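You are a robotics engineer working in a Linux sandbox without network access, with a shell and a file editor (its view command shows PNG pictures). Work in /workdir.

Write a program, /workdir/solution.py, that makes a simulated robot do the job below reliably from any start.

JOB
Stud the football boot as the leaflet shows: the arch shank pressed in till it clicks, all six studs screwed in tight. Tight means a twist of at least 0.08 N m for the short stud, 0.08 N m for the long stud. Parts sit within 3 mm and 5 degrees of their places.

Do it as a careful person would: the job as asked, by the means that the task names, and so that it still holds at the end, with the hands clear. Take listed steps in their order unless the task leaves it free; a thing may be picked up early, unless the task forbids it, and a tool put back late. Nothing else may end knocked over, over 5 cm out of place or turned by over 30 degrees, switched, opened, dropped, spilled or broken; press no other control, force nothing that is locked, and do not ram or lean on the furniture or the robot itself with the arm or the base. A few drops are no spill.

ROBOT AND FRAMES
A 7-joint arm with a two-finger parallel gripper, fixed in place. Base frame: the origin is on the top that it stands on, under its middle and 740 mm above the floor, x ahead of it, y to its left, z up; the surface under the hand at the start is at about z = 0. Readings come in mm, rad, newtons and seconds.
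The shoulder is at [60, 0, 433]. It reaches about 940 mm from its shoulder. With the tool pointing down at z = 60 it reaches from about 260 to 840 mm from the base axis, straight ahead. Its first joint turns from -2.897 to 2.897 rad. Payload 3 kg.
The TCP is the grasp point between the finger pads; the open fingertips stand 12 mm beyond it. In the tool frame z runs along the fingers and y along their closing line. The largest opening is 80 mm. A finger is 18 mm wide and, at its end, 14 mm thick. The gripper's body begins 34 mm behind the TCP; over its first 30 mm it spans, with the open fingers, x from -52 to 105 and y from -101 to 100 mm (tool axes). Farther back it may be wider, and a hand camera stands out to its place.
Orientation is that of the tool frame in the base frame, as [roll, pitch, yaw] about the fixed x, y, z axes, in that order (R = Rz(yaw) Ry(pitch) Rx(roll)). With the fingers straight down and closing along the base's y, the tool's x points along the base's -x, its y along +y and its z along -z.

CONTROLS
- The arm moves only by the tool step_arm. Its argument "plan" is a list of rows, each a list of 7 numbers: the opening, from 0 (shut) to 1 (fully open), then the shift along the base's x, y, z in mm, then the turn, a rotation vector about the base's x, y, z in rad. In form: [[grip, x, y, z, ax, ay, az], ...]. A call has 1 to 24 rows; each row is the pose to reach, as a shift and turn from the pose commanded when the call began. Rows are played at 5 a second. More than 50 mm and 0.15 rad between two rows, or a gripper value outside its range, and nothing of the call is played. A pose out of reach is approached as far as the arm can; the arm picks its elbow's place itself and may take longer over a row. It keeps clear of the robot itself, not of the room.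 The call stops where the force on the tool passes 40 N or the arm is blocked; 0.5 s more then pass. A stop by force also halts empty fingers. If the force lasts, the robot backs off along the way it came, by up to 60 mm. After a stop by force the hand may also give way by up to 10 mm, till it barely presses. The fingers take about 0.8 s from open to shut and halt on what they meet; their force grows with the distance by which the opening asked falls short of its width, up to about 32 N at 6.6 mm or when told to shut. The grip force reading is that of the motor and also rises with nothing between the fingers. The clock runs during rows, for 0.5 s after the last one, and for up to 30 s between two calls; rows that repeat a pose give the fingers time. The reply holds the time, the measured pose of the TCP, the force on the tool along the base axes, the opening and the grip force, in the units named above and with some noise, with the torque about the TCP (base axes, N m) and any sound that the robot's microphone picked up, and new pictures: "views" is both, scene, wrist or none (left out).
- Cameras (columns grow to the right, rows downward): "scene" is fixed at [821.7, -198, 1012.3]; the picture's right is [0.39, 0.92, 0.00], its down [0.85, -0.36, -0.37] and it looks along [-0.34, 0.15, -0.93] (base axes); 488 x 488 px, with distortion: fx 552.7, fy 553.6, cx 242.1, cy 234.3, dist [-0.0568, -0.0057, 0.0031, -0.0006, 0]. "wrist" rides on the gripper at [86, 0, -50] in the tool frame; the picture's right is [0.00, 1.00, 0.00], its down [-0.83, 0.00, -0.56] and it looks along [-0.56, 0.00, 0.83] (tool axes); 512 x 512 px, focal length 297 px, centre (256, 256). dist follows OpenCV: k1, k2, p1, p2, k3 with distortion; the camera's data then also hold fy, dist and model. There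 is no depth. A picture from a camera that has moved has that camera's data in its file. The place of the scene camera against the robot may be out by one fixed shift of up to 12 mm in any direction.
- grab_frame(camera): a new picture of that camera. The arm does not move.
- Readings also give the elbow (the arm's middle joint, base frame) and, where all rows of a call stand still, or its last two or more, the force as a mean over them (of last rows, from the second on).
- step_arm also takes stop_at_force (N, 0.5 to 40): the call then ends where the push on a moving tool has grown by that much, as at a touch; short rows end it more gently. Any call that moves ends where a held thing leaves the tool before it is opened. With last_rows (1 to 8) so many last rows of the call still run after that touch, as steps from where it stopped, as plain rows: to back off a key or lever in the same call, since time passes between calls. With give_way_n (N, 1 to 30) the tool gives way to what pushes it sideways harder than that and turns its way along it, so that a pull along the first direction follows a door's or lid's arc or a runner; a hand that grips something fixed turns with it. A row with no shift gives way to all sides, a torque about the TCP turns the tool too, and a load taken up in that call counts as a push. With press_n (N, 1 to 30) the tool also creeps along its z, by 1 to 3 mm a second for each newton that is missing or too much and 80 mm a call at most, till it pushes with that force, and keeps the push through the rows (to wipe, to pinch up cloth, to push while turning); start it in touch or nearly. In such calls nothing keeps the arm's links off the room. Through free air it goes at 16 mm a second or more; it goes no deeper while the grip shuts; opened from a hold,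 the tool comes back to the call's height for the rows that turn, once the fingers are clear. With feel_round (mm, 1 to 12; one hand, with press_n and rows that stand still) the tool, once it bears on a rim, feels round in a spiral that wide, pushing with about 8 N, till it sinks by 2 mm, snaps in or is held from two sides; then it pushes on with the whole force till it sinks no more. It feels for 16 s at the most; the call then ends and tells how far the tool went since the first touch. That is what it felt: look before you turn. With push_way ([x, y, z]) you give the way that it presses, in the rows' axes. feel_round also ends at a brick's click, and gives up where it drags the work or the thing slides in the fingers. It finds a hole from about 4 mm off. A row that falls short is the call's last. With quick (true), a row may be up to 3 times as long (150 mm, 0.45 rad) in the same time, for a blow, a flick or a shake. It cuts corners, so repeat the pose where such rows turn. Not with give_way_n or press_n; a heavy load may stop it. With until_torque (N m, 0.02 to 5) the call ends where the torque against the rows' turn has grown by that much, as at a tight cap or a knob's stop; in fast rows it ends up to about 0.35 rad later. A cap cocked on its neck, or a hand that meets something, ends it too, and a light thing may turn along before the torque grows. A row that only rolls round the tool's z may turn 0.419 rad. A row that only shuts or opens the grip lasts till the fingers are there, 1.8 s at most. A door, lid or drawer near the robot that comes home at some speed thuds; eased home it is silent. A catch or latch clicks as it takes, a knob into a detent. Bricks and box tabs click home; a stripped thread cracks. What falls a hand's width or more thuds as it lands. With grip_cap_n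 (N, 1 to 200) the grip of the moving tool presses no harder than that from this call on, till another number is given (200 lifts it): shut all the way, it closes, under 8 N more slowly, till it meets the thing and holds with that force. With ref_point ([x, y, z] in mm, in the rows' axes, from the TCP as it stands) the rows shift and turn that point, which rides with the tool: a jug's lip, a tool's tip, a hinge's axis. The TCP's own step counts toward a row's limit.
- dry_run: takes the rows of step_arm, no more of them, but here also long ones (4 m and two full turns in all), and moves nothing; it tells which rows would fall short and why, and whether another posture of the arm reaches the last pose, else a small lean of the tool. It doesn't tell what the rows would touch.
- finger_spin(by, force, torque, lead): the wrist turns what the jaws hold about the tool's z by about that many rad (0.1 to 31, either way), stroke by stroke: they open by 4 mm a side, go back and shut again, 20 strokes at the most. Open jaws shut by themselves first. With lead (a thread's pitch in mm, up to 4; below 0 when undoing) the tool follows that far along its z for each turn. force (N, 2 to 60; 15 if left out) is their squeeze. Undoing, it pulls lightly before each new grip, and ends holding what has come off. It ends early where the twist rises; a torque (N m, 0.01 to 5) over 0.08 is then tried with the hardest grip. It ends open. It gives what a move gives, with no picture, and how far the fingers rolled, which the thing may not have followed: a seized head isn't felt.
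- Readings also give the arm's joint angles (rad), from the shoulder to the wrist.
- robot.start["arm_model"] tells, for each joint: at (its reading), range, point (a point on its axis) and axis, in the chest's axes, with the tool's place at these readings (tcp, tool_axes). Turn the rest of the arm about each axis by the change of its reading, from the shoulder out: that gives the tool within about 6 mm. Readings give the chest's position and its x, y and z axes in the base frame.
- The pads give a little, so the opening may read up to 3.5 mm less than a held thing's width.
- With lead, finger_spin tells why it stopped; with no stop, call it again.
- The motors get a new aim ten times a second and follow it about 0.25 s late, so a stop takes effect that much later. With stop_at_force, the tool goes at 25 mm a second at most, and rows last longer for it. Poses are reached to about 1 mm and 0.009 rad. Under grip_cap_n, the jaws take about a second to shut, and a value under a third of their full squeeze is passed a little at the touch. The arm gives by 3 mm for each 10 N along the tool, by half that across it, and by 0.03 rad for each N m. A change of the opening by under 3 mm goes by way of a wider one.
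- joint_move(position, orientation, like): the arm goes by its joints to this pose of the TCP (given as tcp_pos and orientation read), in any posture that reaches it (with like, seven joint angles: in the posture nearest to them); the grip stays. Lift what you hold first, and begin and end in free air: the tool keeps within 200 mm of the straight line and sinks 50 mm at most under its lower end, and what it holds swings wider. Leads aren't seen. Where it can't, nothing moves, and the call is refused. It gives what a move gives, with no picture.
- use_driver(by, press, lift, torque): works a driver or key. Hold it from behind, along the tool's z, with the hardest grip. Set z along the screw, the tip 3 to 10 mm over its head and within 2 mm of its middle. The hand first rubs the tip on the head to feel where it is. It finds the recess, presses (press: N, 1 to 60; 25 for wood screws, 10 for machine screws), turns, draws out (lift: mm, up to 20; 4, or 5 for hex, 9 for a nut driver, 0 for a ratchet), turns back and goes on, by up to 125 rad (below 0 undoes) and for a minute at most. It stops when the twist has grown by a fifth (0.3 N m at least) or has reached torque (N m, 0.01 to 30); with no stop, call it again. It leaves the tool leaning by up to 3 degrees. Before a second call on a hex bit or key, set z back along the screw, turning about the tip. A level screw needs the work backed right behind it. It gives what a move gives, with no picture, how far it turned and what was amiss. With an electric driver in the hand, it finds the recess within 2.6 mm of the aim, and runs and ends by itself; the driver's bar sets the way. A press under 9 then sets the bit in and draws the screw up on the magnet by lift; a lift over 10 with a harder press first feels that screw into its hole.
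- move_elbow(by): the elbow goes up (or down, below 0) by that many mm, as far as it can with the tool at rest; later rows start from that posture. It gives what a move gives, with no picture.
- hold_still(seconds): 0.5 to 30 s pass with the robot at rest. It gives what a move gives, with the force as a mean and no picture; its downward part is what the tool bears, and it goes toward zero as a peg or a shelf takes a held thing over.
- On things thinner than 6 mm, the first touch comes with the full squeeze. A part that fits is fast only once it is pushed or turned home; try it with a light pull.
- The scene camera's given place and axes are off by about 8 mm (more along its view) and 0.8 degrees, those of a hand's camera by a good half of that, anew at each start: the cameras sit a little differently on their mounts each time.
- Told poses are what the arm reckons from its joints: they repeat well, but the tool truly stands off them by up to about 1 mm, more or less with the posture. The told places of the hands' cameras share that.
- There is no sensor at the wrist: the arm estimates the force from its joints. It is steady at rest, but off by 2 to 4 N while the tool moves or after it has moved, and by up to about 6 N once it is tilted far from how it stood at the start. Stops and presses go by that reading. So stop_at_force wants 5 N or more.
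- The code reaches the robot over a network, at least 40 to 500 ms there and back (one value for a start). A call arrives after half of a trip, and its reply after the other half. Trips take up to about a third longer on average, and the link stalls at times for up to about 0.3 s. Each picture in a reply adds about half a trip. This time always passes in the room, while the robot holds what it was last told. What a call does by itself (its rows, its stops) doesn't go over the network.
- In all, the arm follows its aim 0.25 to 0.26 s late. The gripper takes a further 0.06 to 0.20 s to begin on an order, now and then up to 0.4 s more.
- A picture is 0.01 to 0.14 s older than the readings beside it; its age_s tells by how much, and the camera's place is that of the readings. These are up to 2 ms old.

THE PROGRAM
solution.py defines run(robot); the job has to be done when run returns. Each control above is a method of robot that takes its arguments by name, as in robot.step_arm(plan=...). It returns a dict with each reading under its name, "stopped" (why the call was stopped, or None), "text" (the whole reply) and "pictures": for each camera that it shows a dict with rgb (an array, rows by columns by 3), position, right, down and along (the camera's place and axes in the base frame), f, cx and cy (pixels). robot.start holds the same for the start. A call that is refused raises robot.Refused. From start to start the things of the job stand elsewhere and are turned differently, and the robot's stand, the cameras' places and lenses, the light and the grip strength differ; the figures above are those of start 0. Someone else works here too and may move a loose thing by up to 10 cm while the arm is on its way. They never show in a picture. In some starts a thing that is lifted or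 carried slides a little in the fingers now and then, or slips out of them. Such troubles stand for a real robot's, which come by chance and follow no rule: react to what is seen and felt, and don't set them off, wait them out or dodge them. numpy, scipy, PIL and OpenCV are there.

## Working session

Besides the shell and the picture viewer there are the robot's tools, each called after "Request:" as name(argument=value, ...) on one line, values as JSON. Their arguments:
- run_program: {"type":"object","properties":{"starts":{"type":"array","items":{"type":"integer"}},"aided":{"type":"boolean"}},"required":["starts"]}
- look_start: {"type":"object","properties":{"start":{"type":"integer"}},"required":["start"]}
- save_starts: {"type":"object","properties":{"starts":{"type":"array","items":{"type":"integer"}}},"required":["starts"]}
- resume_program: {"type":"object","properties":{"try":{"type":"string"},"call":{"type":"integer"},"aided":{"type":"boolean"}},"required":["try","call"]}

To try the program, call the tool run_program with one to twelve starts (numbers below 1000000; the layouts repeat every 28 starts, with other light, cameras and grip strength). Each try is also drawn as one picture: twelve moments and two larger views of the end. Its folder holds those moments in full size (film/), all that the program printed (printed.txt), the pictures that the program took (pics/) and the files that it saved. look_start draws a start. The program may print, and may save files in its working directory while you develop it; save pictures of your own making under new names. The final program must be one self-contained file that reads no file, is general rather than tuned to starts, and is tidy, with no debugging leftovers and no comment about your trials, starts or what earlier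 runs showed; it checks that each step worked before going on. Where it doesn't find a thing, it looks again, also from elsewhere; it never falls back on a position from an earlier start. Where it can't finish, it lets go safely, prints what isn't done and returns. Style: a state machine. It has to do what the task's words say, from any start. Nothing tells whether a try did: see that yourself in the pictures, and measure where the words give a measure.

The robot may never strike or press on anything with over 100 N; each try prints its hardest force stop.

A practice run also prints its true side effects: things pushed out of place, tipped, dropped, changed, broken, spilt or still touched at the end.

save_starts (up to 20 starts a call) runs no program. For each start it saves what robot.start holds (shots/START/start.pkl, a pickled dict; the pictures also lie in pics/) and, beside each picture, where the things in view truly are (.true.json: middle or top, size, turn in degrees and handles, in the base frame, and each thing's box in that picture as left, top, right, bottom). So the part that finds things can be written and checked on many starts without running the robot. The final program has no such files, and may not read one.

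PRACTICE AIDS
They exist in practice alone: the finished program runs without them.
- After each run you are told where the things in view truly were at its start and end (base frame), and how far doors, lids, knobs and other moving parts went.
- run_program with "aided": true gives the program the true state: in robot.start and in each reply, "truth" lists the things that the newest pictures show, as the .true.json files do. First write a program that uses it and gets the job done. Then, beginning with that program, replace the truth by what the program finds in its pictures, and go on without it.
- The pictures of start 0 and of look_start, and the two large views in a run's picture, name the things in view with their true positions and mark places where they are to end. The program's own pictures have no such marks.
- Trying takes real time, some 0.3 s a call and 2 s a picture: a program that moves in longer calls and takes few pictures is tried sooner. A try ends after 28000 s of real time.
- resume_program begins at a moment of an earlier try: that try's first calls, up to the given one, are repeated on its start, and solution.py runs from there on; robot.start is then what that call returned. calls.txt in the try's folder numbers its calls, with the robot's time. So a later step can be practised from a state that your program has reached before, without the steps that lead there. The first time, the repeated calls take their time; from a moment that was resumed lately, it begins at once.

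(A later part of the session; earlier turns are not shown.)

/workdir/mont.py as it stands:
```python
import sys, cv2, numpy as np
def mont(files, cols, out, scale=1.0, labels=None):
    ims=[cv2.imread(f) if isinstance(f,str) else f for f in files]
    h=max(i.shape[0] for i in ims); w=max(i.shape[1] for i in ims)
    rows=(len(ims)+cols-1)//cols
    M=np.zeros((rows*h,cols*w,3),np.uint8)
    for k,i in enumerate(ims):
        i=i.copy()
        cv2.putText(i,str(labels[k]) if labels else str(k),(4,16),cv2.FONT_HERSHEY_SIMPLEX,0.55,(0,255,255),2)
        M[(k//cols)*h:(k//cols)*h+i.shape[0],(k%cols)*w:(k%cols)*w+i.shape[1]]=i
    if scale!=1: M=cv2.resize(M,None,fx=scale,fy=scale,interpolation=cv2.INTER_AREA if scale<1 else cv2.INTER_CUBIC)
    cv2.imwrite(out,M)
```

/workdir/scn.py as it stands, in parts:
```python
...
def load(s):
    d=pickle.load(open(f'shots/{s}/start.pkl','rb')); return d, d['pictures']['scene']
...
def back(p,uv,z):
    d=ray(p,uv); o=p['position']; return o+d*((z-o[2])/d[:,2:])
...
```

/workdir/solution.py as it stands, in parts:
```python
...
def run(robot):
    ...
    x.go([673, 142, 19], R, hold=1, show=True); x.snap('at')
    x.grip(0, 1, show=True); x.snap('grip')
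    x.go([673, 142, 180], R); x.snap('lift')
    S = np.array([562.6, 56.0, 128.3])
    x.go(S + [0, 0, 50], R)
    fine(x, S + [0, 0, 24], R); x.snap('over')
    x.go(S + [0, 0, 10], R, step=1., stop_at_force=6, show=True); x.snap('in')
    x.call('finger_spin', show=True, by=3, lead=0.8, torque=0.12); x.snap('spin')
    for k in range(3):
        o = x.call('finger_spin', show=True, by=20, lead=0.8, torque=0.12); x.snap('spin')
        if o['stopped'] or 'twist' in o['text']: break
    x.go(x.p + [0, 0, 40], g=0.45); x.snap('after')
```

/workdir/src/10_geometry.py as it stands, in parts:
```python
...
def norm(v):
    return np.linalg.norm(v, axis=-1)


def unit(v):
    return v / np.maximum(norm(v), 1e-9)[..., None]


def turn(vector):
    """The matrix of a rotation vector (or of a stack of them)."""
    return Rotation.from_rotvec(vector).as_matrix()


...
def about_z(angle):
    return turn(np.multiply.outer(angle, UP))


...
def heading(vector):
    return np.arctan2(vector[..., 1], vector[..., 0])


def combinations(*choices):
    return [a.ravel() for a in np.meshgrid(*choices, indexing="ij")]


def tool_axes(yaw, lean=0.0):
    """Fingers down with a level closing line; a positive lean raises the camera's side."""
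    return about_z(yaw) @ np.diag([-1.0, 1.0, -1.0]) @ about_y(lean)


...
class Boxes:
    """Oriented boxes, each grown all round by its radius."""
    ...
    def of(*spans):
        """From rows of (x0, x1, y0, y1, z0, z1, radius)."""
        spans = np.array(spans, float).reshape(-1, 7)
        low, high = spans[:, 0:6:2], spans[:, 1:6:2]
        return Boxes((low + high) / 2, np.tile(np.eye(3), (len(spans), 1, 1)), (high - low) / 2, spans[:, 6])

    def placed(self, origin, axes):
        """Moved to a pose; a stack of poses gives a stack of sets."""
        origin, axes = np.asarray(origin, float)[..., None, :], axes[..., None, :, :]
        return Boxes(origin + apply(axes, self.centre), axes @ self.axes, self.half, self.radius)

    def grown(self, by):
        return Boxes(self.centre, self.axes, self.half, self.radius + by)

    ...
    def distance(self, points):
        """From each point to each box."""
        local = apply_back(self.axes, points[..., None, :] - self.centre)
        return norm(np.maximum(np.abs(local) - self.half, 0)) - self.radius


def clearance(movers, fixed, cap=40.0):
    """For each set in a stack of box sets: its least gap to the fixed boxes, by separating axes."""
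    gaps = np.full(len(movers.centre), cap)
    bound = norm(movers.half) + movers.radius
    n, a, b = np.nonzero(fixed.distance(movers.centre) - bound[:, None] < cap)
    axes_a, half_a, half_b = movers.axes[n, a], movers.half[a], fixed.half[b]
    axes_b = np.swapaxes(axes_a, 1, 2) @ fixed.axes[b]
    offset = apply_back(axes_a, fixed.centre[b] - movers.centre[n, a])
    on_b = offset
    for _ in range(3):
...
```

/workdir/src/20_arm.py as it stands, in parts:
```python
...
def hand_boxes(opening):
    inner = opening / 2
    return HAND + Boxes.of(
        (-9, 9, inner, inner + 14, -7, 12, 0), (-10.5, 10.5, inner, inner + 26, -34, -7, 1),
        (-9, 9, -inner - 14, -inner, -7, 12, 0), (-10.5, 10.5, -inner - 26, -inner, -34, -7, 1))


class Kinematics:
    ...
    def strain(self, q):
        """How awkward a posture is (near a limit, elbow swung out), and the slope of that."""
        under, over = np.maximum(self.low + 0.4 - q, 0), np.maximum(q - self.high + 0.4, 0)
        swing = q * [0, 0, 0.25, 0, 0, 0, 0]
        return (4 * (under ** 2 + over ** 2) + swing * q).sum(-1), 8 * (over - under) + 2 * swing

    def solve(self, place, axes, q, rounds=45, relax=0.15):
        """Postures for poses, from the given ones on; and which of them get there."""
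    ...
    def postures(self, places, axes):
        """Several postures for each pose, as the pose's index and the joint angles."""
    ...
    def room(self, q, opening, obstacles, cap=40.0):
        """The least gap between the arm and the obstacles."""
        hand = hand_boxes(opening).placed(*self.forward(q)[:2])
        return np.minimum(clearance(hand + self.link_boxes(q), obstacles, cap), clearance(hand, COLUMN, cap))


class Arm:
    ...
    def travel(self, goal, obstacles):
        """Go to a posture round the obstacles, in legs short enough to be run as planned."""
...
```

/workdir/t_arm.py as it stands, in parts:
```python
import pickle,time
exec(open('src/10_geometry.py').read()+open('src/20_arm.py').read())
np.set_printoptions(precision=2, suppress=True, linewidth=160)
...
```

```bash
cd /workdir/src && python3 - <<'E'
s=open('10_geometry.py').read()
s=s.replace('''        return norm(np.maximum(np.abs(local) - self.half, 0)) - self.radius
''','''        return norm(np.maximum(np.abs(local) - self.half, 0)) - self.radius

    def hide(self, eye, points):
        """Whether a box lies between the eye and each point."""
        hidden = np.zeros(np.broadcast_shapes(eye.shape, points.shape)[:-1], bool)
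        for centre, axes, half in zip(self.centre, self.axes, self.half + self.radius[:, None]):
            start, way = (eye - centre) @ axes, (points - eye) @ axes + 1e-9
            first, second = (-half - start) / way, (half - start) / way
            enter, leave = np.minimum(first, second).max(-1), np.maximum(first, second).min(-1)
            hidden |= (enter < leave) & (leave > 0) & (enter < 1)
        return hidden
''')
open('10_geometry.py','w').write(s)
E
cat > 30_things.py <<'E'
# --------------------------------------------------------------------------------------------------
# The things of the job, each in its own frame
# --------------------------------------------------------------------------------------------------

TABLE = Boxes.of((-2000, 2000, -2000, 2000, -100, 0, 0))
ANYTHING_UNSEEN = Boxes.of((-2000, 2000, -2000, 2000, -100, 270, 0))

# The boot: the origin is in the middle of the sole's face, x points to the toe.
SOLE_HEIGHT = 128.3
SOCKETS = np.array([[-78.5, -21.35, 0], [-78.5, 20.95, 0], [26.0, -26.2, 0], [26.0, 27.0, 0],
                    [73.15, -24.2, 0], [73.15, 21.05, 0]])
RING_RADIUS = 5.7
SLOT = np.array([-27.2, 0.95, 0.0])
BOOT = Boxes.of(
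    (-94, 0, -32, 34, -122, 0, 1), (-106, -94, -21, 21, -80, 0, 1),
    (0, 78, -41, 42, -60, 0, 1), (78, 94, -35, 32, -35, 0, 1), (94, 106, -24, 20, -25, 0, 1),
    (0, 94, -16, 16, -122, -35, 1),
    (-105, 105, -46, 46, -130, -118, 0), (-125, 125, -12, 12, -130, -121.5, 0))

# The leaflet: the origin is in the middle of its lower edge, y points to its back.
LEAFLET_WIDTH, LEAFLET_LENGTH, LEAFLET_SLOPE = 424.0, 302.0, np.radians(61.5)
LEAFLET = Boxes.of((-212, 212, 0, LEAFLET_LENGTH, -6, 0, 4)).placed([0, 0, 0], turn([LEAFLET_SLOPE, 0, 0])) \
    + Boxes.of((-212, 212, 75, 185, 0, 130, 0), (-212, 212, 125, 165, 0, 230, 0))


@dataclass
class Pose:
    """Where a thing stands that keeps level."""
    origin: np.ndarray
    yaw: float

    def point(self, local):
        return self.origin + np.asarray(local, float) @ about_z(self.yaw).T

    def local(self, point):
        return (point - self.origin) @ about_z(self.yaw)

    def boxes(self, shape):
        return shape.placed(self.origin, about_z(self.yaw))


E
cat > 40_camera.py <<'E'
# --------------------------------------------------------------------------------------------------
# Seeing: pictures, the boot and the camera's mount
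# --------------------------------------------------------------------------------------------------

class Picture:
    """A picture of the hand's camera. Its mount is the shared correction of the told camera pose."""

    def __init__(self, data, mount, hand):
        self.rgb = data["rgb"].astype(np.float32)
        self.told_eye = np.array(data["position"], float)
        self.told_axes = np.array([data["right"], data["down"], data["along"]], float).T
        self.focal, self.centre = data["f"], np.array([data["cx"], data["cy"]]) - 0.5
        self.mount, self.hand = mount, hand

    @property
    def eye(self):
        return self.told_eye + self.told_axes @ self.mount[:3]

    @property
    def axes(self):
        return self.told_axes @ turn(self.mount[3:])

    def project(self, points):
        seen = (points - self.eye) @ self.axes
        return self.centre + self.focal * seen[..., :2] / np.maximum(seen[..., 2:], 1e-3)

    def on_level(self, pixels, height):
        """Where the rays through these pixels meet a level plane."""
        flat = (np.asarray(pixels, float) - self.centre) / self.focal
        rays = np.concatenate([flat, np.ones_like(flat[..., :1])], -1) @ self.axes.T
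        return self.eye + rays * (height - self.eye[2]) / np.minimum(rays[..., 2:], -1e-3)

    def shows(self, points, blockers=None, border=2):
        pixels = self.project(points)
        inside = np.all((pixels >= border) & (pixels <= np.array(self.rgb.shape[1::-1]) - 1 - border), -1)
        blockers = self.hand if blockers is None else self.hand + blockers
        inside[inside] = ~blockers.hide(self.eye, points[inside])
        return inside

    def sample(self, points, image=None):
        return sample(self.rgb if image is None else image, self.project(points))


def sample(image, pixels):
    """An image's values at any array of pixel coordinates."""
    flat = np.clip(pixels, -10, 2000).reshape(-1, 2).astype(np.float32)
    grid = np.resize(flat, (-(-len(flat) // 1000), 1000, 2))
    values = cv2.remap(image, grid, None, cv2.INTER_LINEAR, borderMode=cv2.BORDER_REPLICATE)
    return values.reshape(-1, *image.shape[2:])[:len(flat)].reshape(pixels.shape[:-1] + image.shape[2:])


def level_grid(centre, reach, step):
    """A level square or rectangle of points, laid out like an image."""
    xs, ys = (np.arange(-r, r + step / 2, step) for r in np.broadcast_to(reach, 2))
    return centre + np.stack(np.broadcast_arrays(xs[None], ys[:, None], 0.0), -1)


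def disc(radius):
    size = 2 * int(radius) + 1
    return cv2.getStructuringElement(cv2.MORPH_ELLIPSE, (size, size))


def blur(image, sigma):
    return cv2.GaussianBlur(image, (0, 0), sigma)


def find_boot(picture):
    """The boot's pose from the pattern of dark rings and the slot on its pale sole, or None."""
    grid = level_grid(picture.on_level(picture.centre, SOLE_HEIGHT), 350, 1.0)
    blue = blur(picture.sample(grid)[..., 2], 0.7)
    pale = cv2.morphologyEx(blue, cv2.MORPH_CLOSE, disc(11))
    dark = (blue < 0.62 * pale) & (pale > 50)
    _, _, stats, centres = cv2.connectedComponentsWithStats(dark.astype(np.uint8))
    sides = stats[:, 2:4]
    round_ones = (sides.min(1) >= 8) & (sides.max(1) <= 16) & (stats[:, 4] > 0.55 * sides.prod(1))
    rings = grid[0, 0] + np.pad(centres[round_ones], ((0, 0), (0, 1)))
    best, least = None, np.inf
    for a, b in ((0, 5), (1, 4), (0, 3), (1, 2)):
        span = SOCKETS[b] - SOCKETS[a]
        for i, j in zip(*np.nonzero(np.abs(norm(rings[None] - rings[:, None]) / norm(span) - 1) < 0.07)):
            yaw = heading(rings[j] - rings[i]) - heading(span)
            boot = Pose((rings[i] + rings[j] - about_z(yaw) @ (SOCKETS[a] + SOCKETS[b])) / 2, yaw)
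            misses = np.sort(norm(boot.point(SOCKETS)[:, None] - rings).min(1))
            slot, beside = picture.sample(boot.point(SLOT + np.array([[0, 0, 0], [0, 20, 0]])))[:, 2]
            if misses[4] < 6 and slot < 0.6 * beside and np.minimum(misses, 8).sum() < least:
                best, least = boot, np.minimum(misses, 8).sum()
    return best


def ring_pixel(picture, guess, reach):
    """The pixel of the middle of a socket's ring that lies within reach of a guess, or None."""
    step = 0.25
    grid = level_grid(guess, RING_RADIUS + reach + 3, step)
    if not picture.shows(grid[::8, ::8]).all():
        return None
    blue = picture.sample(grid)[..., 2]
    pale = cv2.morphologyEx(blur(blue, 3), cv2.MORPH_CLOSE, disc(8 / step))
    outlines, _ = cv2.findContours((blue < 0.62 * pale).astype(np.uint8), cv2.RETR_EXTERNAL, cv2.CHAIN_APPROX_NONE)
    for outline in outlines:
        moments = cv2.moments(outline)
        if abs(np.sqrt(moments["m00"] / np.pi) * step - RING_RADIUS) < 0.8:
            middle = np.array([moments["m10"], moments["m01"]]) / moments["m00"]
            if norm(outline[:, 0] - middle).std() * step < 0.35:
                return picture.project(grid[0, 0] + step * np.append(middle, 0))
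    return None


def calibrate(pictures, boot, mount):
    """Fit the boot's pose and the camera's mount (in place) to the sockets; also counts the sightings."""
    for reach in (11, 4):
        sightings = [(picture, socket, ring_pixel(picture, boot.point(socket), reach))
                     for picture in pictures for socket in SOCKETS]
        sightings = [s for s in sightings if s[2] is not None]

        def misses(values):
            mount[:] = values[4:]
            pose = Pose(values[:3], values[3])
            seen = [picture.project(pose.point(socket)) - pixel for picture, socket, pixel in sightings]
            return np.concatenate(seen + [mount / [20, 20, 20, 0.04, 0.04, 0.04], [(values[2] - SOLE_HEIGHT) / 5]])

        fit = least_squares(misses, np.concatenate([boot.origin, [boot.yaw], mount]), loss="soft_l1", f_scale=0.4,
                            x_scale=[1, 1, 1, 0.01, 1, 1, 1, 0.004, 0.004, 0.004])
        left = norm(misses(fit.x)[:-7].reshape(-1, 2))
        boot = Pose(fit.x[:3], fit.x[3])
    return boot, int(np.sum(left < 0.8))


E
cd /workdir && cat > e3.py <<'E'
import pickle, time
np.set_printoptions(precision=2, suppress=True, linewidth=160)
class C:
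    def __init__(s, robot):
        s.robot = robot; s.arm = Arm(robot); s.mount = np.zeros(6); s.log = []; s.truth = {}
    def snap(s, name, **k):
        o = s.robot.grab_frame(camera='wrist'); a = s.arm
        for t in o.get('truth') or []: s.truth[tuple(t['centre'])] = t
        s.log.append(dict(name=name, pic=o['pictures']['wrist'], p=a.place, R=a.axes, q=a.q, w=a.opening, truth=o.get('truth'), **k))
        return Picture(o['pictures']['wrist'], s.mount, hand_boxes(a.opening).grown(4).placed(a.place, a.axes)) if False else Picture(o['pictures']['wrist'], s.mount, Boxes(*[getattr(hand_boxes(a.opening), f)[-4:] for f in ('centre','axes','half','radius')]).grown(4).placed(a.place, a.axes))
    def look(s, name, target, dists, leans, obstacles, cost=lambda yaw, lean, d: 0 * yaw, blockers=None, yaws=np.arange(0, 360, 30), **k):
        yaw, lean, d = combinations(np.radians(yaws), np.radians(leans), dists)
        A = tool_axes(yaw, lean); eye = target - d[:, None] * (A @ CAMERA_LOOK); P = eye - A @ CAMERA_PLACE
        ok = clearance(hand_boxes(80).placed(P, A), obstacles) > 24
        if blockers is not None: ok &= ~blockers.hide(eye, np.array(target, float))
        keep = np.nonzero(ok)[0]
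        if not len(keep): print('no view', name); return None
        i, q = s.arm.model.postures(P[keep], A[keep]); i = keep[i]
        ok = s.arm.model.room(q, 80, obstacles) > 24
        i, q = i[ok], q[ok]
        c = cost(yaw, lean, d)[i] + s.arm.model.strain(q)[0] + 0.15 * norm(q - s.arm.q)
        for j in np.argsort(c)[:4]:
            try:
                t = time.time(); s.arm.travel(q[j], obstacles)
                print(name, 'yaw %.0f lean %.0f d %.0f' % (np.degrees(yaw[i[j]]), np.degrees(lean[i[j]]), d[i[j]]), q[j], 'dq', np.abs(s.arm.q - q[j]).max().round(3), 'clock', s.arm.reply['clock'], 'real %.1f' % (time.time() - t))
                s.yaw = yaw[i[j]]
                return s.snap(name, **k)
            except Trouble as e: print('TROUBLE', name, e, s.arm.q, q[j])
        print('no view', name)
def run(robot):
    c = C(robot)
    try: collect(c, robot)
    finally: pickle.dump(dict(log=c.log, truth=list(c.truth.values()), start=robot.start, boot=(c.boot.origin, c.boot.yaw), mount=c.mount), open('log.pkl', 'wb'))
def collect(c, robot):
    sc = robot.start['pictures']['scene']
    aim = sc['position'] + sc['along'] * (100 - sc['position'][2]) / sc['along'][2]
    print('aim', aim); aim[2] = 0
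    az = heading(aim); pics = []
    for da in (0, 0.7, -0.7, 1.4, -1.4):
        pic = c.look('find', about_z(az + da) @ [480, 0, 0], [480], [34], ANYTHING_UNSEEN)
        boot = find_boot(pic)
        if boot: break
    c.boot = boot; pics.append(pic); print('boot', boot)
    for x, y in ((-260, -150), (0, -170), (260, -150), (260, 130), (0, 130), (-260, 130)):
        t = boot.point([x, y, 0]); t[2] = 0
        pic = c.look('survey', t, [430, 470], [34, 20, 8], ANYTHING_UNSEEN, cost=lambda yaw, lean, d: 3 * np.abs(lean - 0.6) + d / 200)
        if pic: pics.append(pic)
    boot, n = calibrate(pics, boot, c.mount); print('boot', boot, n, c.mount[:3], c.mount[3:] * 1000)
    world = TABLE + STAND + boot.boxes(BOOT); tall = STAND + boot.boxes(BOOT)
    for t in c.truth.values():
        if t['name'] == 'leaflet':
            yaw = np.radians(t['yaw']); b = Pose(np.array(t['centre']) * [1, 1, 0] + about_z(yaw) @ [0, -93, 0], yaw).boxes(LEAFLET); world = world + b; tall = tall + b
    world = world + Boxes.of((-2000, 2000, -2000, 2000, -100, 20, 0))
    y0 = heading(boot.origin)
    for dy, lean, d in ((0, 0, 200), (1.6, 10, 190), (3.1, 0, 200), (-1.6, 10, 190), (0, 34, 190)):
        pic = c.look('calib', boot.origin, [d, d + 40], [lean], world, cost=lambda yaw, lean, d: 3 * (1 - np.cos(yaw - y0 - dy)) + d / 100)
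        if pic: pics.append(pic)
    boot, n = calibrate(pics, boot, c.mount); print('boot', boot, n, c.mount[:3], c.mount[3:] * 1000); c.boot = boot
    for t in list(c.truth.values()):
        if 'stud' in t['name'] and (t['tilt'] or 'long' in t['name']) or 'shank' in t['name']:
            P = np.array(t['centre']) + np.random.normal(0, 2, 3); used = []
            for k in range(2):
                cost = lambda yaw, lean, d: d / 60 + 2 * np.abs(lean + 0.15) + sum(3 * np.maximum(np.cos(yaw - u), -0.2) for u in used)
                if c.look('close', P, [150, 190, 240, 300], [-15, 0, 15], world, cost=cost, blockers=tall.grown(8), part=t): used.append(c.yaw)
E
cat src/10* src/20* src/30* src/40* e3.py > solution.py
```

```text
(no output)
```

Request:
run_program(starts=[3,14], aided=true)

```text
start 3: the program ran to its end; ended at 73 s after 49 calls; force stops 0; side effects: none; picture: runs/008_start3/film.png
truly, at the start (base frame, mm): arch shank middle [410.0, 123.0, 6.0], turned 63.0 degrees; short stud middle [241.0, 70.0, 10.0], turned 86.0 degrees; short stud middle [317.0, -151.0, 10.0], turned -50.0 degrees; short stud middle [168.0, -36.0, 10.0], turned -116.0 degrees; short stud middle [272.0, -226.0, 10.0], turned 64.0 degrees; long stud middle [223.0, 25.0, 11.0], turned 33.0 degrees; long stud middle [450.0, -130.0, 11.0], turned -55.0 degrees; leaflet middle [616.0, -166.0, 133.0], turned -137.0 degrees; long oak holder middle [194.0, -209.0, 7.0], turned -135.0 degrees
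truly, at the end (base frame, mm): arch shank middle [410.0, 123.0, 6.0], turned 63.0 degrees; short stud middle [241.0, 70.0, 10.0], turned 86.0 degrees; short stud middle [317.0, -151.0, 10.0], turned -50.0 degrees; short stud middle [168.0, -36.0, 10.0], turned -116.0 degrees; short stud middle [272.0, -226.0, 10.0], turned 64.0 degrees; long stud middle [223.0, 25.0, 11.0], turned 33.0 degrees; long stud middle [450.0, -130.0, 11.0], turned -55.0 degrees; leaflet middle [616.0, -166.0, 133.0], turned -137.0 degrees; short oak holder middle [590.0, 131.0, 7.0], turned -135.0 degrees; long oak holder middle [194.0, -209.0, 7.0], turned -135.0 degrees
aim [ 407.75 -427.51  100.  ]
find yaw 30 lean 34 d 480 [-0.62 -0.1   0.01  2.31 -0.56  1.26 -0.87] dq 0.005 clock 1.6 real 0.5
find yaw 60 lean 34 d 480 [-0.08 -0.07  0.23  2.25 -0.45  1.37 -0.72] dq 0.141 clock 4.1 real 0.7
boot Pose(origin=array([391.5 , -24.14, 128.3 ]), yaw=np.float64(-2.3523355335588954))
survey yaw 120 lean 34 d 430 [ 0.57  0.07  0.28  2.25 -0.65  1.13 -0.87] dq 0.083 clock 6.4 real 0.7
survey yaw 30 lean 34 d 430 [ 0.45 -0.33  0.01  2.64 -0.03  1.42 -0.05] dq 0.004 clock 8.5 real 0.6
no view survey
survey yaw 0 lean 34 d 430 [-0.41 -0.   -0.25  2.3  -0.36  1.35 -0.49] dq 0.076 clock 11.2 real 0.8
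survey yaw 30 lean 34 d 430 [-0.04  0.17 -0.03  2.08 -0.32  1.41 -0.47] dq 0.001 clock 12.7 real 0.5
survey yaw 90 lean 34 d 430 [ 0.31  0.41  0.03  1.76 -0.6   1.25 -0.96] dq 0.006 clock 14.3 real 0.5
boot Pose(origin=array([385.64, -17.8 , 127.92]), yaw=np.float64(-2.355595923052621)) 23 [-0.54  4.66 -8.09] [ 4.74 16.71  0.92]
calib yaw 0 lean 0 d 200 [ 0.62 -0.47 -0.88  3.   -0.7   0.58  0.41] dq 0.036 clock 18.7 real 1.3
calib yaw 90 lean 10 d 190 [ 0.42 -0.26 -0.52  2.92 -0.64  0.52 -1.09] dq 0.013 clock 21.5 real 0.8
calib yaw 180 lean 0 d 200 [ 0.3  -0.2  -0.39  2.87 -0.17  0.46 -3.07] dq 0.027 clock 25.1 real 1.1
calib yaw 270 lean 10 d 190 [-0.21 -0.23  0.16  2.93  0.46  0.5   1.11] dq 0.013 clock 33.8 real 2.9
calib yaw 0 lean 34 d 190 [-0.12  0.18  0.08  2.4  -0.04  1.16 -0.01] dq 0.047 clock 36.3 real 0.7
boot Pose(origin=array([385.35, -17.72, 128.44]), yaw=np.float64(-2.35612494695308)) 49 [ 1.85  4.21 -9.15] [ 3.77 11.38  0.71]
close yaw 300 lean -15 d 150 [ 1.25  0.66 -0.46  2.61  1.06  0.03  0.85] dq 0.05 clock 42.8 real 2.6
close yaw 60 lean 15 d 150 [ 0.84  0.53 -0.34  2.54  0.13  0.33 -0.66] dq 0.01 clock 48.2 real 3.0
close yaw 210 lean -15 d 240 [-0.48  0.08  0.68  3.   -0.39  0.36 -3.07] dq 0.051 clock 55.1 real 3.0
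close yaw 120 lean -15 d 300 [-1.5  -0.38  1.3   3.    0.95  0.7  -3.22] dq 0.094 clock 61.0 real 2.9
close yaw 330 lean 15 d 190 [-0.35  0.42  0.02  2.45  0.08  0.54  0.11] dq 0.016 clock 67.1 real 1.8
close yaw 210 lean 0 d 240 [ 0.79  0.52 -0.88  2.48  0.94  0.5   1.72] dq 0.004 clock 72.7 real 2.4

start 14: the program ran to its end; ended at 106 s after 59 calls; force stops 0; side effects: none; picture: runs/008_start14/film.png
truly, at the start (base frame, mm): arch shank middle [284.0, 102.0, 6.0], turned -49.0 degrees; short stud middle [759.0, 177.0, 10.0], turned -78.0 degrees; short stud middle [455.0, 78.0, 10.0], turned 100.0 degrees; short stud middle [622.0, 143.0, 10.0], turned 29.0 degrees; short stud middle [796.0, 378.0, 10.0], turned -70.0 degrees; long stud middle [344.0, 140.0, 9.0], turned 52.0 degrees; long stud middle [458.0, 156.0, 11.0], turned -77.0 degrees; leaflet middle [429.0, 467.0, 133.0], turned -16.0 degrees; short oak holder middle [140.0, 275.0, 7.0], turned 0.0 degrees
truly, at the end (base frame, mm): arch shank middle [284.0, 102.0, 6.0], turned -49.0 degrees; short stud middle [759.0, 177.0, 10.0], turned -78.0 degrees; short stud middle [455.0, 78.0, 10.0], turned 100.0 degrees; short stud middle [622.0, 143.0, 10.0], turned 29.0 degrees; short stud middle [796.0, 378.0, 10.0], turned -70.0 degrees; long stud middle [344.0, 140.0, 9.0], turned 52.0 degrees; long stud middle [458.0, 156.0, 11.0], turned -77.0 degrees; long oak holder middle [660.0, 235.0, 7.0], turned 0.0 degrees; leaflet middle [429.0, 467.0, 133.0], turned -16.0 degrees; short oak holder middle [140.0, 275.0, 7.0], turned 0.0 degrees
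aim [476.75 151.26 100.  ]
find yaw 300 lean 34 d 480 [ 0.3  -0.14 -0.24  2.35  0.52  1.26  0.86] dq 0.038 clock 2.2 real 0.7
boot Pose(origin=array([392.51, 234.81, 128.3 ]), yaw=np.float64(-0.0007194541439523583))
no view survey
survey yaw 300 lean 34 d 430 [ 0.13 -0.25 -0.26  2.58  0.43  1.21  0.69] dq 0.012 clock 4.4 real 0.6
survey yaw 270 lean 34 d 430 [-0.06  0.28 -0.02  1.98  0.7   1.06  1.09] dq 0.045 clock 7.0 real 0.7
survey yaw 270 lean 34 d 430 [0.33 0.4  0.09 1.85 0.75 0.79 1.46] dq 0.031 clock 9.2 real 0.6
survey yaw 300 lean 34 d 430 [ 0.51 -0.05  0.08  2.42  0.8   0.9   1.09] dq 0.076 clock 11.8 real 0.7
survey yaw 0 lean 34 d 430 [ 0.77 -0.2   0.27  2.53  0.6   1.21  0.7 ] dq 0.009 clock 13.8 real 0.6
boot Pose(origin=array([391.58, 237.06, 128.27]), yaw=np.float64(-0.0008202225359591057)) 18 [ 1.41  0.76 -0.93] [ 7.2  -2.49 -0.6 ]
calib yaw 30 lean 0 d 200 [ 0.59 -0.11  0.04  2.79  0.01  0.47  0.1 ] dq 0.086 clock 16.8 real 0.7
calib yaw 120 lean 10 d 190 [ 0.6  -0.02  0.04  2.68 -0.35  0.53 -1.15] dq 0.07 clock 19.9 real 0.8
calib yaw 210 lean 0 d 200 [ 0.62  0.02 -0.    2.62  0.    0.5  -3.05] dq 0.111 clock 23.9 real 1.0
calib yaw 300 lean 10 d 190 [ 0.56 -0.02  0.05  2.7   0.38  0.48  1.31] dq 0.108 clock 33.1 real 2.9
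calib yaw 30 lean 34 d 190 [0.49 0.36 0.11 2.11 0.01 1.26 0.08] dq 0.008 clock 36.2 real 0.8
boot Pose(origin=array([390.81, 236.36, 128.52]), yaw=np.float64(0.000263514749209649)) 47 [-0.02  1.34 -1.25] [ 7.7  -1.08 -1.05]
close yaw 210 lean 0 d 150 [ 0.65  0.49  0.01  2.65  2.43 -0.    0.85] dq 0.012 clock 47.3 real 4.4
close yaw 60 lean 0 d 150 [ 0.85  0.48 -0.11  2.7   2.19  0.06 -2.49] dq 0.073 clock 59.0 real 5.2
close yaw 60 lean -15 d 150 [ 0.5   1.   -0.32  1.55  0.89  0.58 -1.44] dq 0.038 clock 70.1 real 5.0
close yaw 180 lean -15 d 150 [ 0.26  1.35 -0.07  0.74  0.13  1.31 -2.96] dq 0.026 clock 73.7 real 0.9
close yaw 90 lean -15 d 150 [ 0.44  0.45  0.08  2.65  1.96  0.21 -3.02] dq 0.034 clock 84.7 real 4.6
close yaw 240 lean 15 d 190 [0.34 0.34 0.21 2.65 2.41 0.09 0.22] dq 0.017 clock 93.3 real 3.6
close yaw 60 lean -15 d 190 [ 0.42  0.43  0.02  2.53  1.77  0.14 -2.37] dq 0.014 clock 102.1 real 4.4
close yaw 150 lean -15 d 190 [ 0.44  0.51 -0.15  2.33  0.52  0.55 -2.8 ] dq 0.049 clock 105.3 real 0.9
```

```bash
cd /workdir && python3 -c "
import pickle
from mont import *
ims=[];cl=[]
for s in (3,14):
    L=pickle.load(open(f'runs/008_start{s}/log.pkl','rb'))['log']
    ims+=[l['pic']['rgb'][...,::-1].copy() for l in L if l['name'] in('survey','find')][-6:]
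    cl+=[cv2.resize(l['pic']['rgb'][216:296,216:296,::-1],None,fx=3,fy=3,interpolation=cv2.INTER_CUBIC) for l in L if l['name']=='close']
mont(ims,4,'tmp/a.png',0.85); mont(cl,7,'tmp/b.png')
"
```

```text
(no output)
```

View /workdir/tmp/a.png

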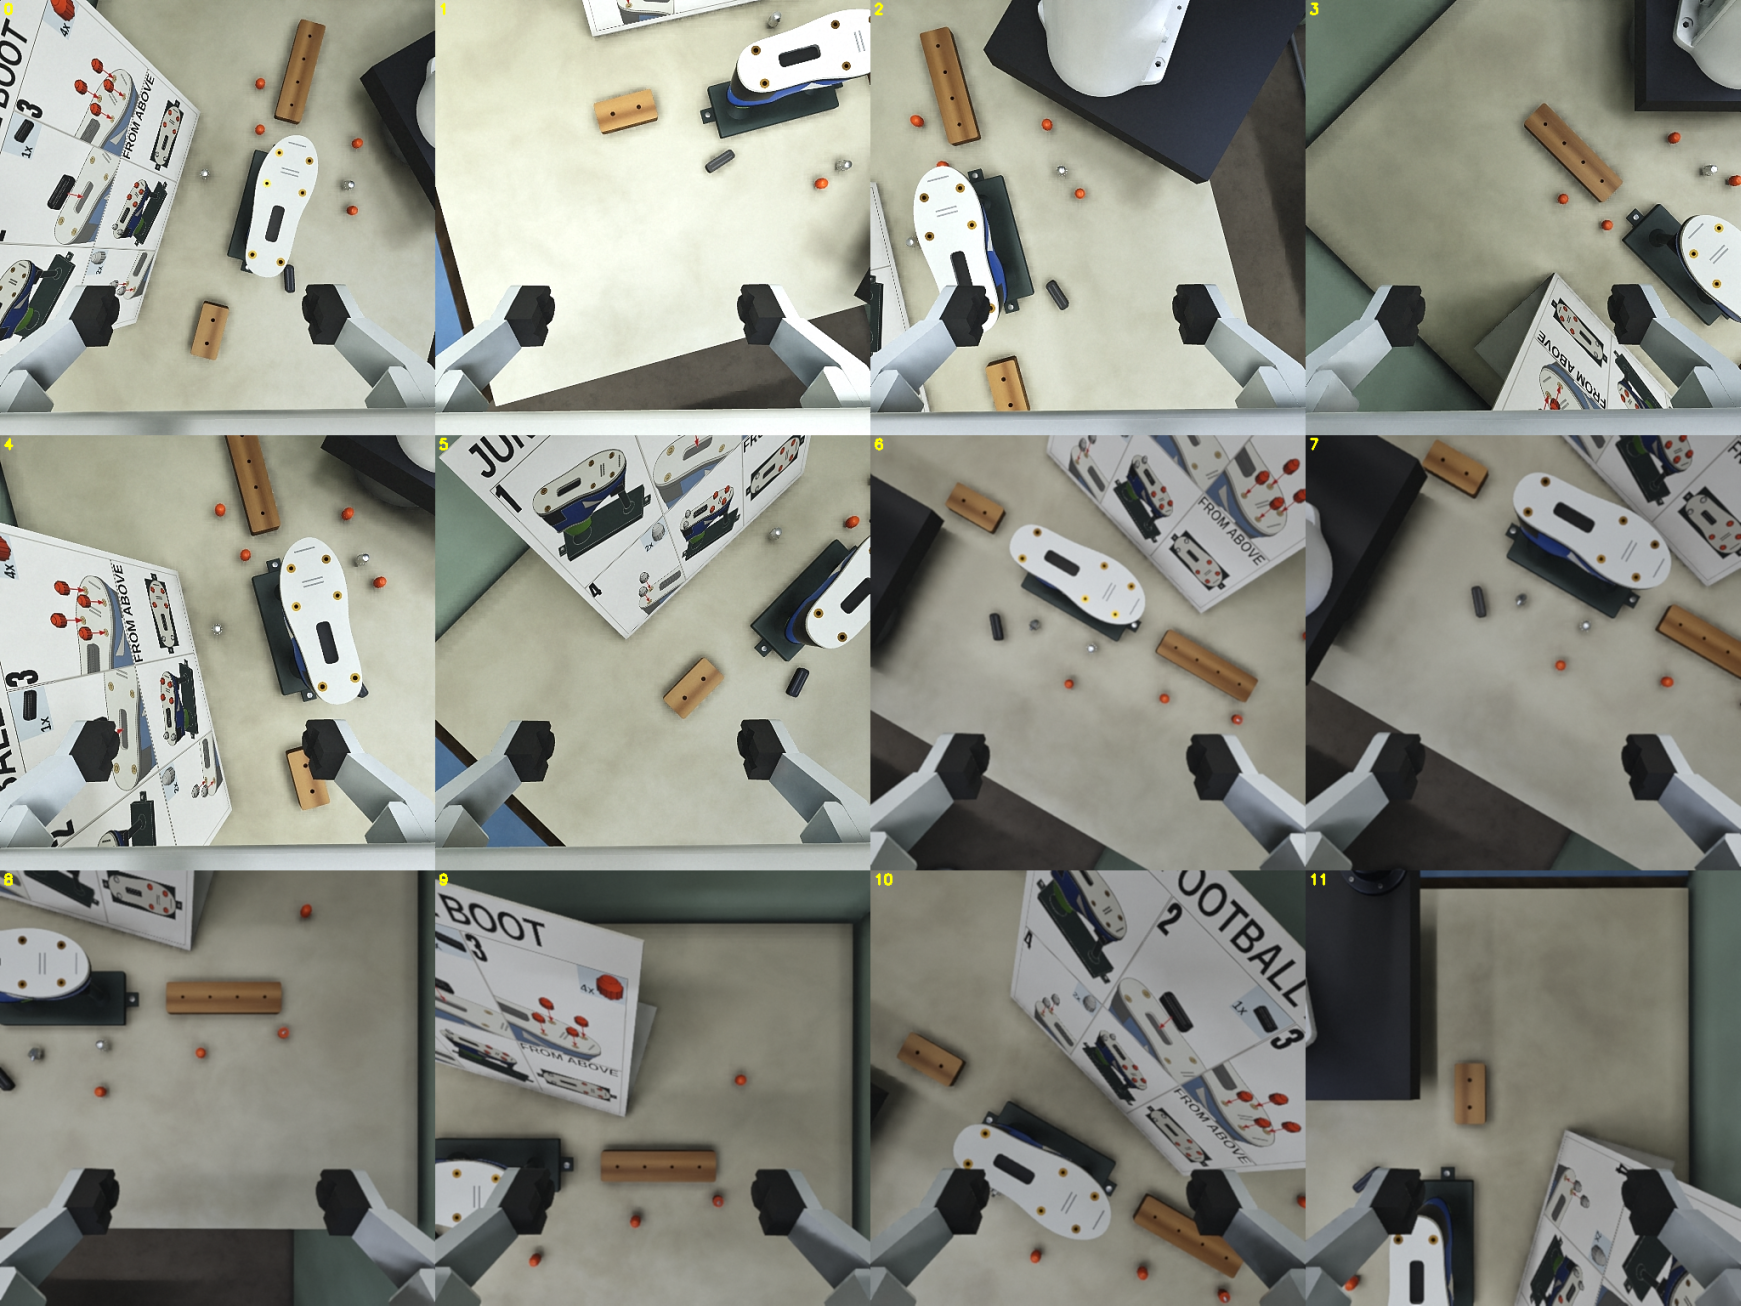

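View /workdir/tmp/b.png

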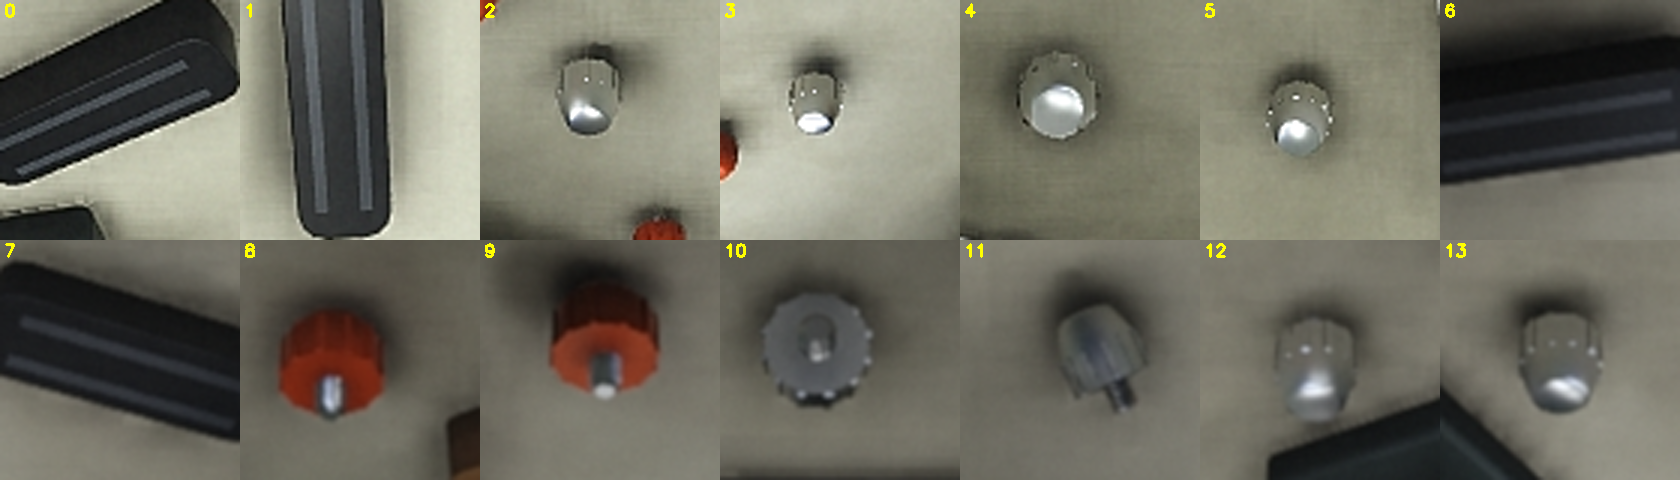

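```bash
cd /workdir && sed -i 's/swing = q \* \[0, 0, 0.25, 0, 0, 0, 0\]/swing = q * [0, 0, 0.25, 0, 0.1, 0, 0]/' src/20_arm.py && python3 - <<'E'
s=open('e3.py').read()
s=s.replace("import pickle, time\n","import pickle, time, builtins\n_f=open('notes.txt','w')\ndef print(*a): builtins.print(*a,file=_f,flush=True)\n")
s=s.replace("for k in range(2):","for k in range(3):").replace("cost = lambda yaw, lean, d: d / 60 + 2 * np.abs(lean + 0.15)","cost = lambda yaw, lean, d: d / 40 + 3 * np.abs(lean - (0.45 if k == 2 else -0.15))").replace("[150, 190, 240, 300], [-15, 0, 15]","[130, 160, 200, 250, 300], [-15, 0, 15, 30]")
s=s.replace("(t['tilt'] or 'long' in t['name'])","(t['tilt'] or 'long' in t['name'] or np.random.rand() < 0.3)")
s=s.replace("[430, 470], [34, 20, 8]","[430, 470, 540], [34, 20, 8]")
open('e3.py','w').write(s)
E
cat src/10* src/20* src/30* src/40* e3.py > solution.py
cat > dev.py <<'E'
import pickle, glob, time, sys
from mont import mont
for f in sorted(glob.glob('/workdir/src/*.py')): exec(compile(open(f).read(), f, 'exec'))
np.set_printoptions(precision=2, suppress=True, linewidth=170)
def fingers(w): return Boxes(*[getattr(hand_boxes(w), f)[-4:] for f in ('centre','axes','half','radius')])
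def load(path):
    D=pickle.load(open(path,'rb')); D['boot']=Pose(*D['boot'])
    for l in D['log']:
        hand = hand_in_view(l['w']) if 'hand_in_view' in globals() else fingers(l['w']).grown(4)
        l['P']=Picture(l['pic'],D['mount'],hand.placed(l['p'],l['R'])); del l['pic']
    return D
def tri(obs):
    A=np.zeros((3,3));b=np.zeros(3)
    for P,uv in obs:
        d=unit(P.axes@np.r_[(np.array(uv)-P.centre)/P.focal,1]); M=np.eye(3)-np.outer(d,d);A+=M;b+=M@P.eye
    return np.linalg.solve(A,b)
E
python3 - <<'E'
from dev import *
D=load('runs/008_start3/log.pkl'); S=[l['P'] for l in D['log'] if l['name'] in('survey','find')][-6:]
def px(i,u,v): return (S[i],(u/0.85%512,v/0.85%512))
print(tri([px(0,360,79),px(2,984,49),px(3,1635,103)]), S[2].on_level(px(2,1201,183)[1],100), tri([px(3,1635,111),px(4,321,447)]))
D=load('runs/008_start14/log.pkl'); S=[l['P'] for l in D['log'] if l['name'] in('survey','find')][-6:]
print(tri([px(0,933,510),px(1,1417,458),px(5,1413,1099)]), S[1].on_level(px(1,1322,667)[1],100))
D=load('runs/008_start3/log.pkl'); S=[l['P'] for l in D['log'] if l['name'] in('survey','find')][-6:]
xs=[]
for P in S:
    g=level_grid(np.array([130,0,100.]),[90,240],0.5); xs.append(np.clip(P.sample(g)*1.5,0,255).astype(np.uint8)[...,::-1].copy())
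    for x in range(40,221,20): cv2.line(xs[-1],((x-40)*2,0),((x-40)*2,960),(0,255,255) if x==140 else (0,90,90),1)
mont([xs[i] for i in (0,2,3,4)],4,'tmp/a.png',0.8)
E
```

```text
[ 143.41 -134.43   80.3 ] [152.79 210.49 100.  ] [ 146.61 -129.11   69.57]
[145.43 218.15  97.86] [173.59 -81.91 100.  ]
```

View /workdir/tmp/a.png

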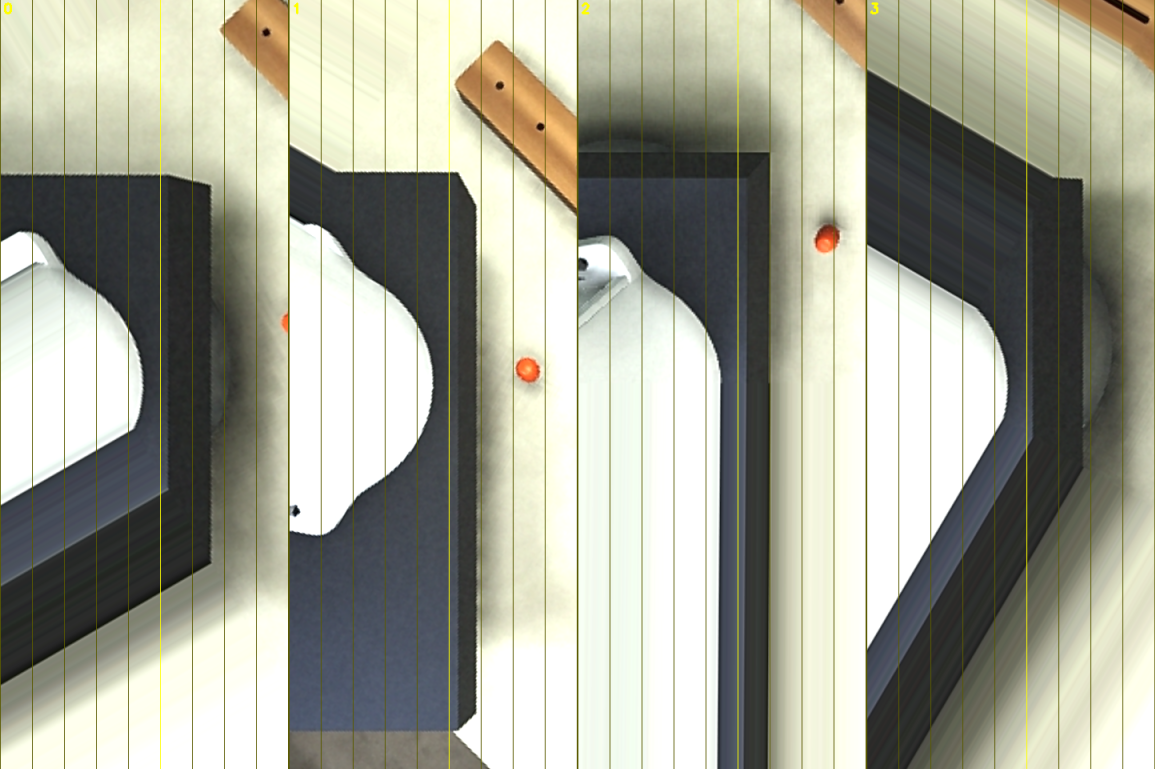

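```bash
cd /workdir && sed -i 's/^STAND = .*/STAND = Boxes.of((-203, 145, -131, 218, 68, 100, 0), (-30, 30, -30, 30, -50, 0, 88))/' src/20_arm.py && cat src/10* src/20* src/30* src/40* e3.py > solution.py
```

```text
(no output)
```

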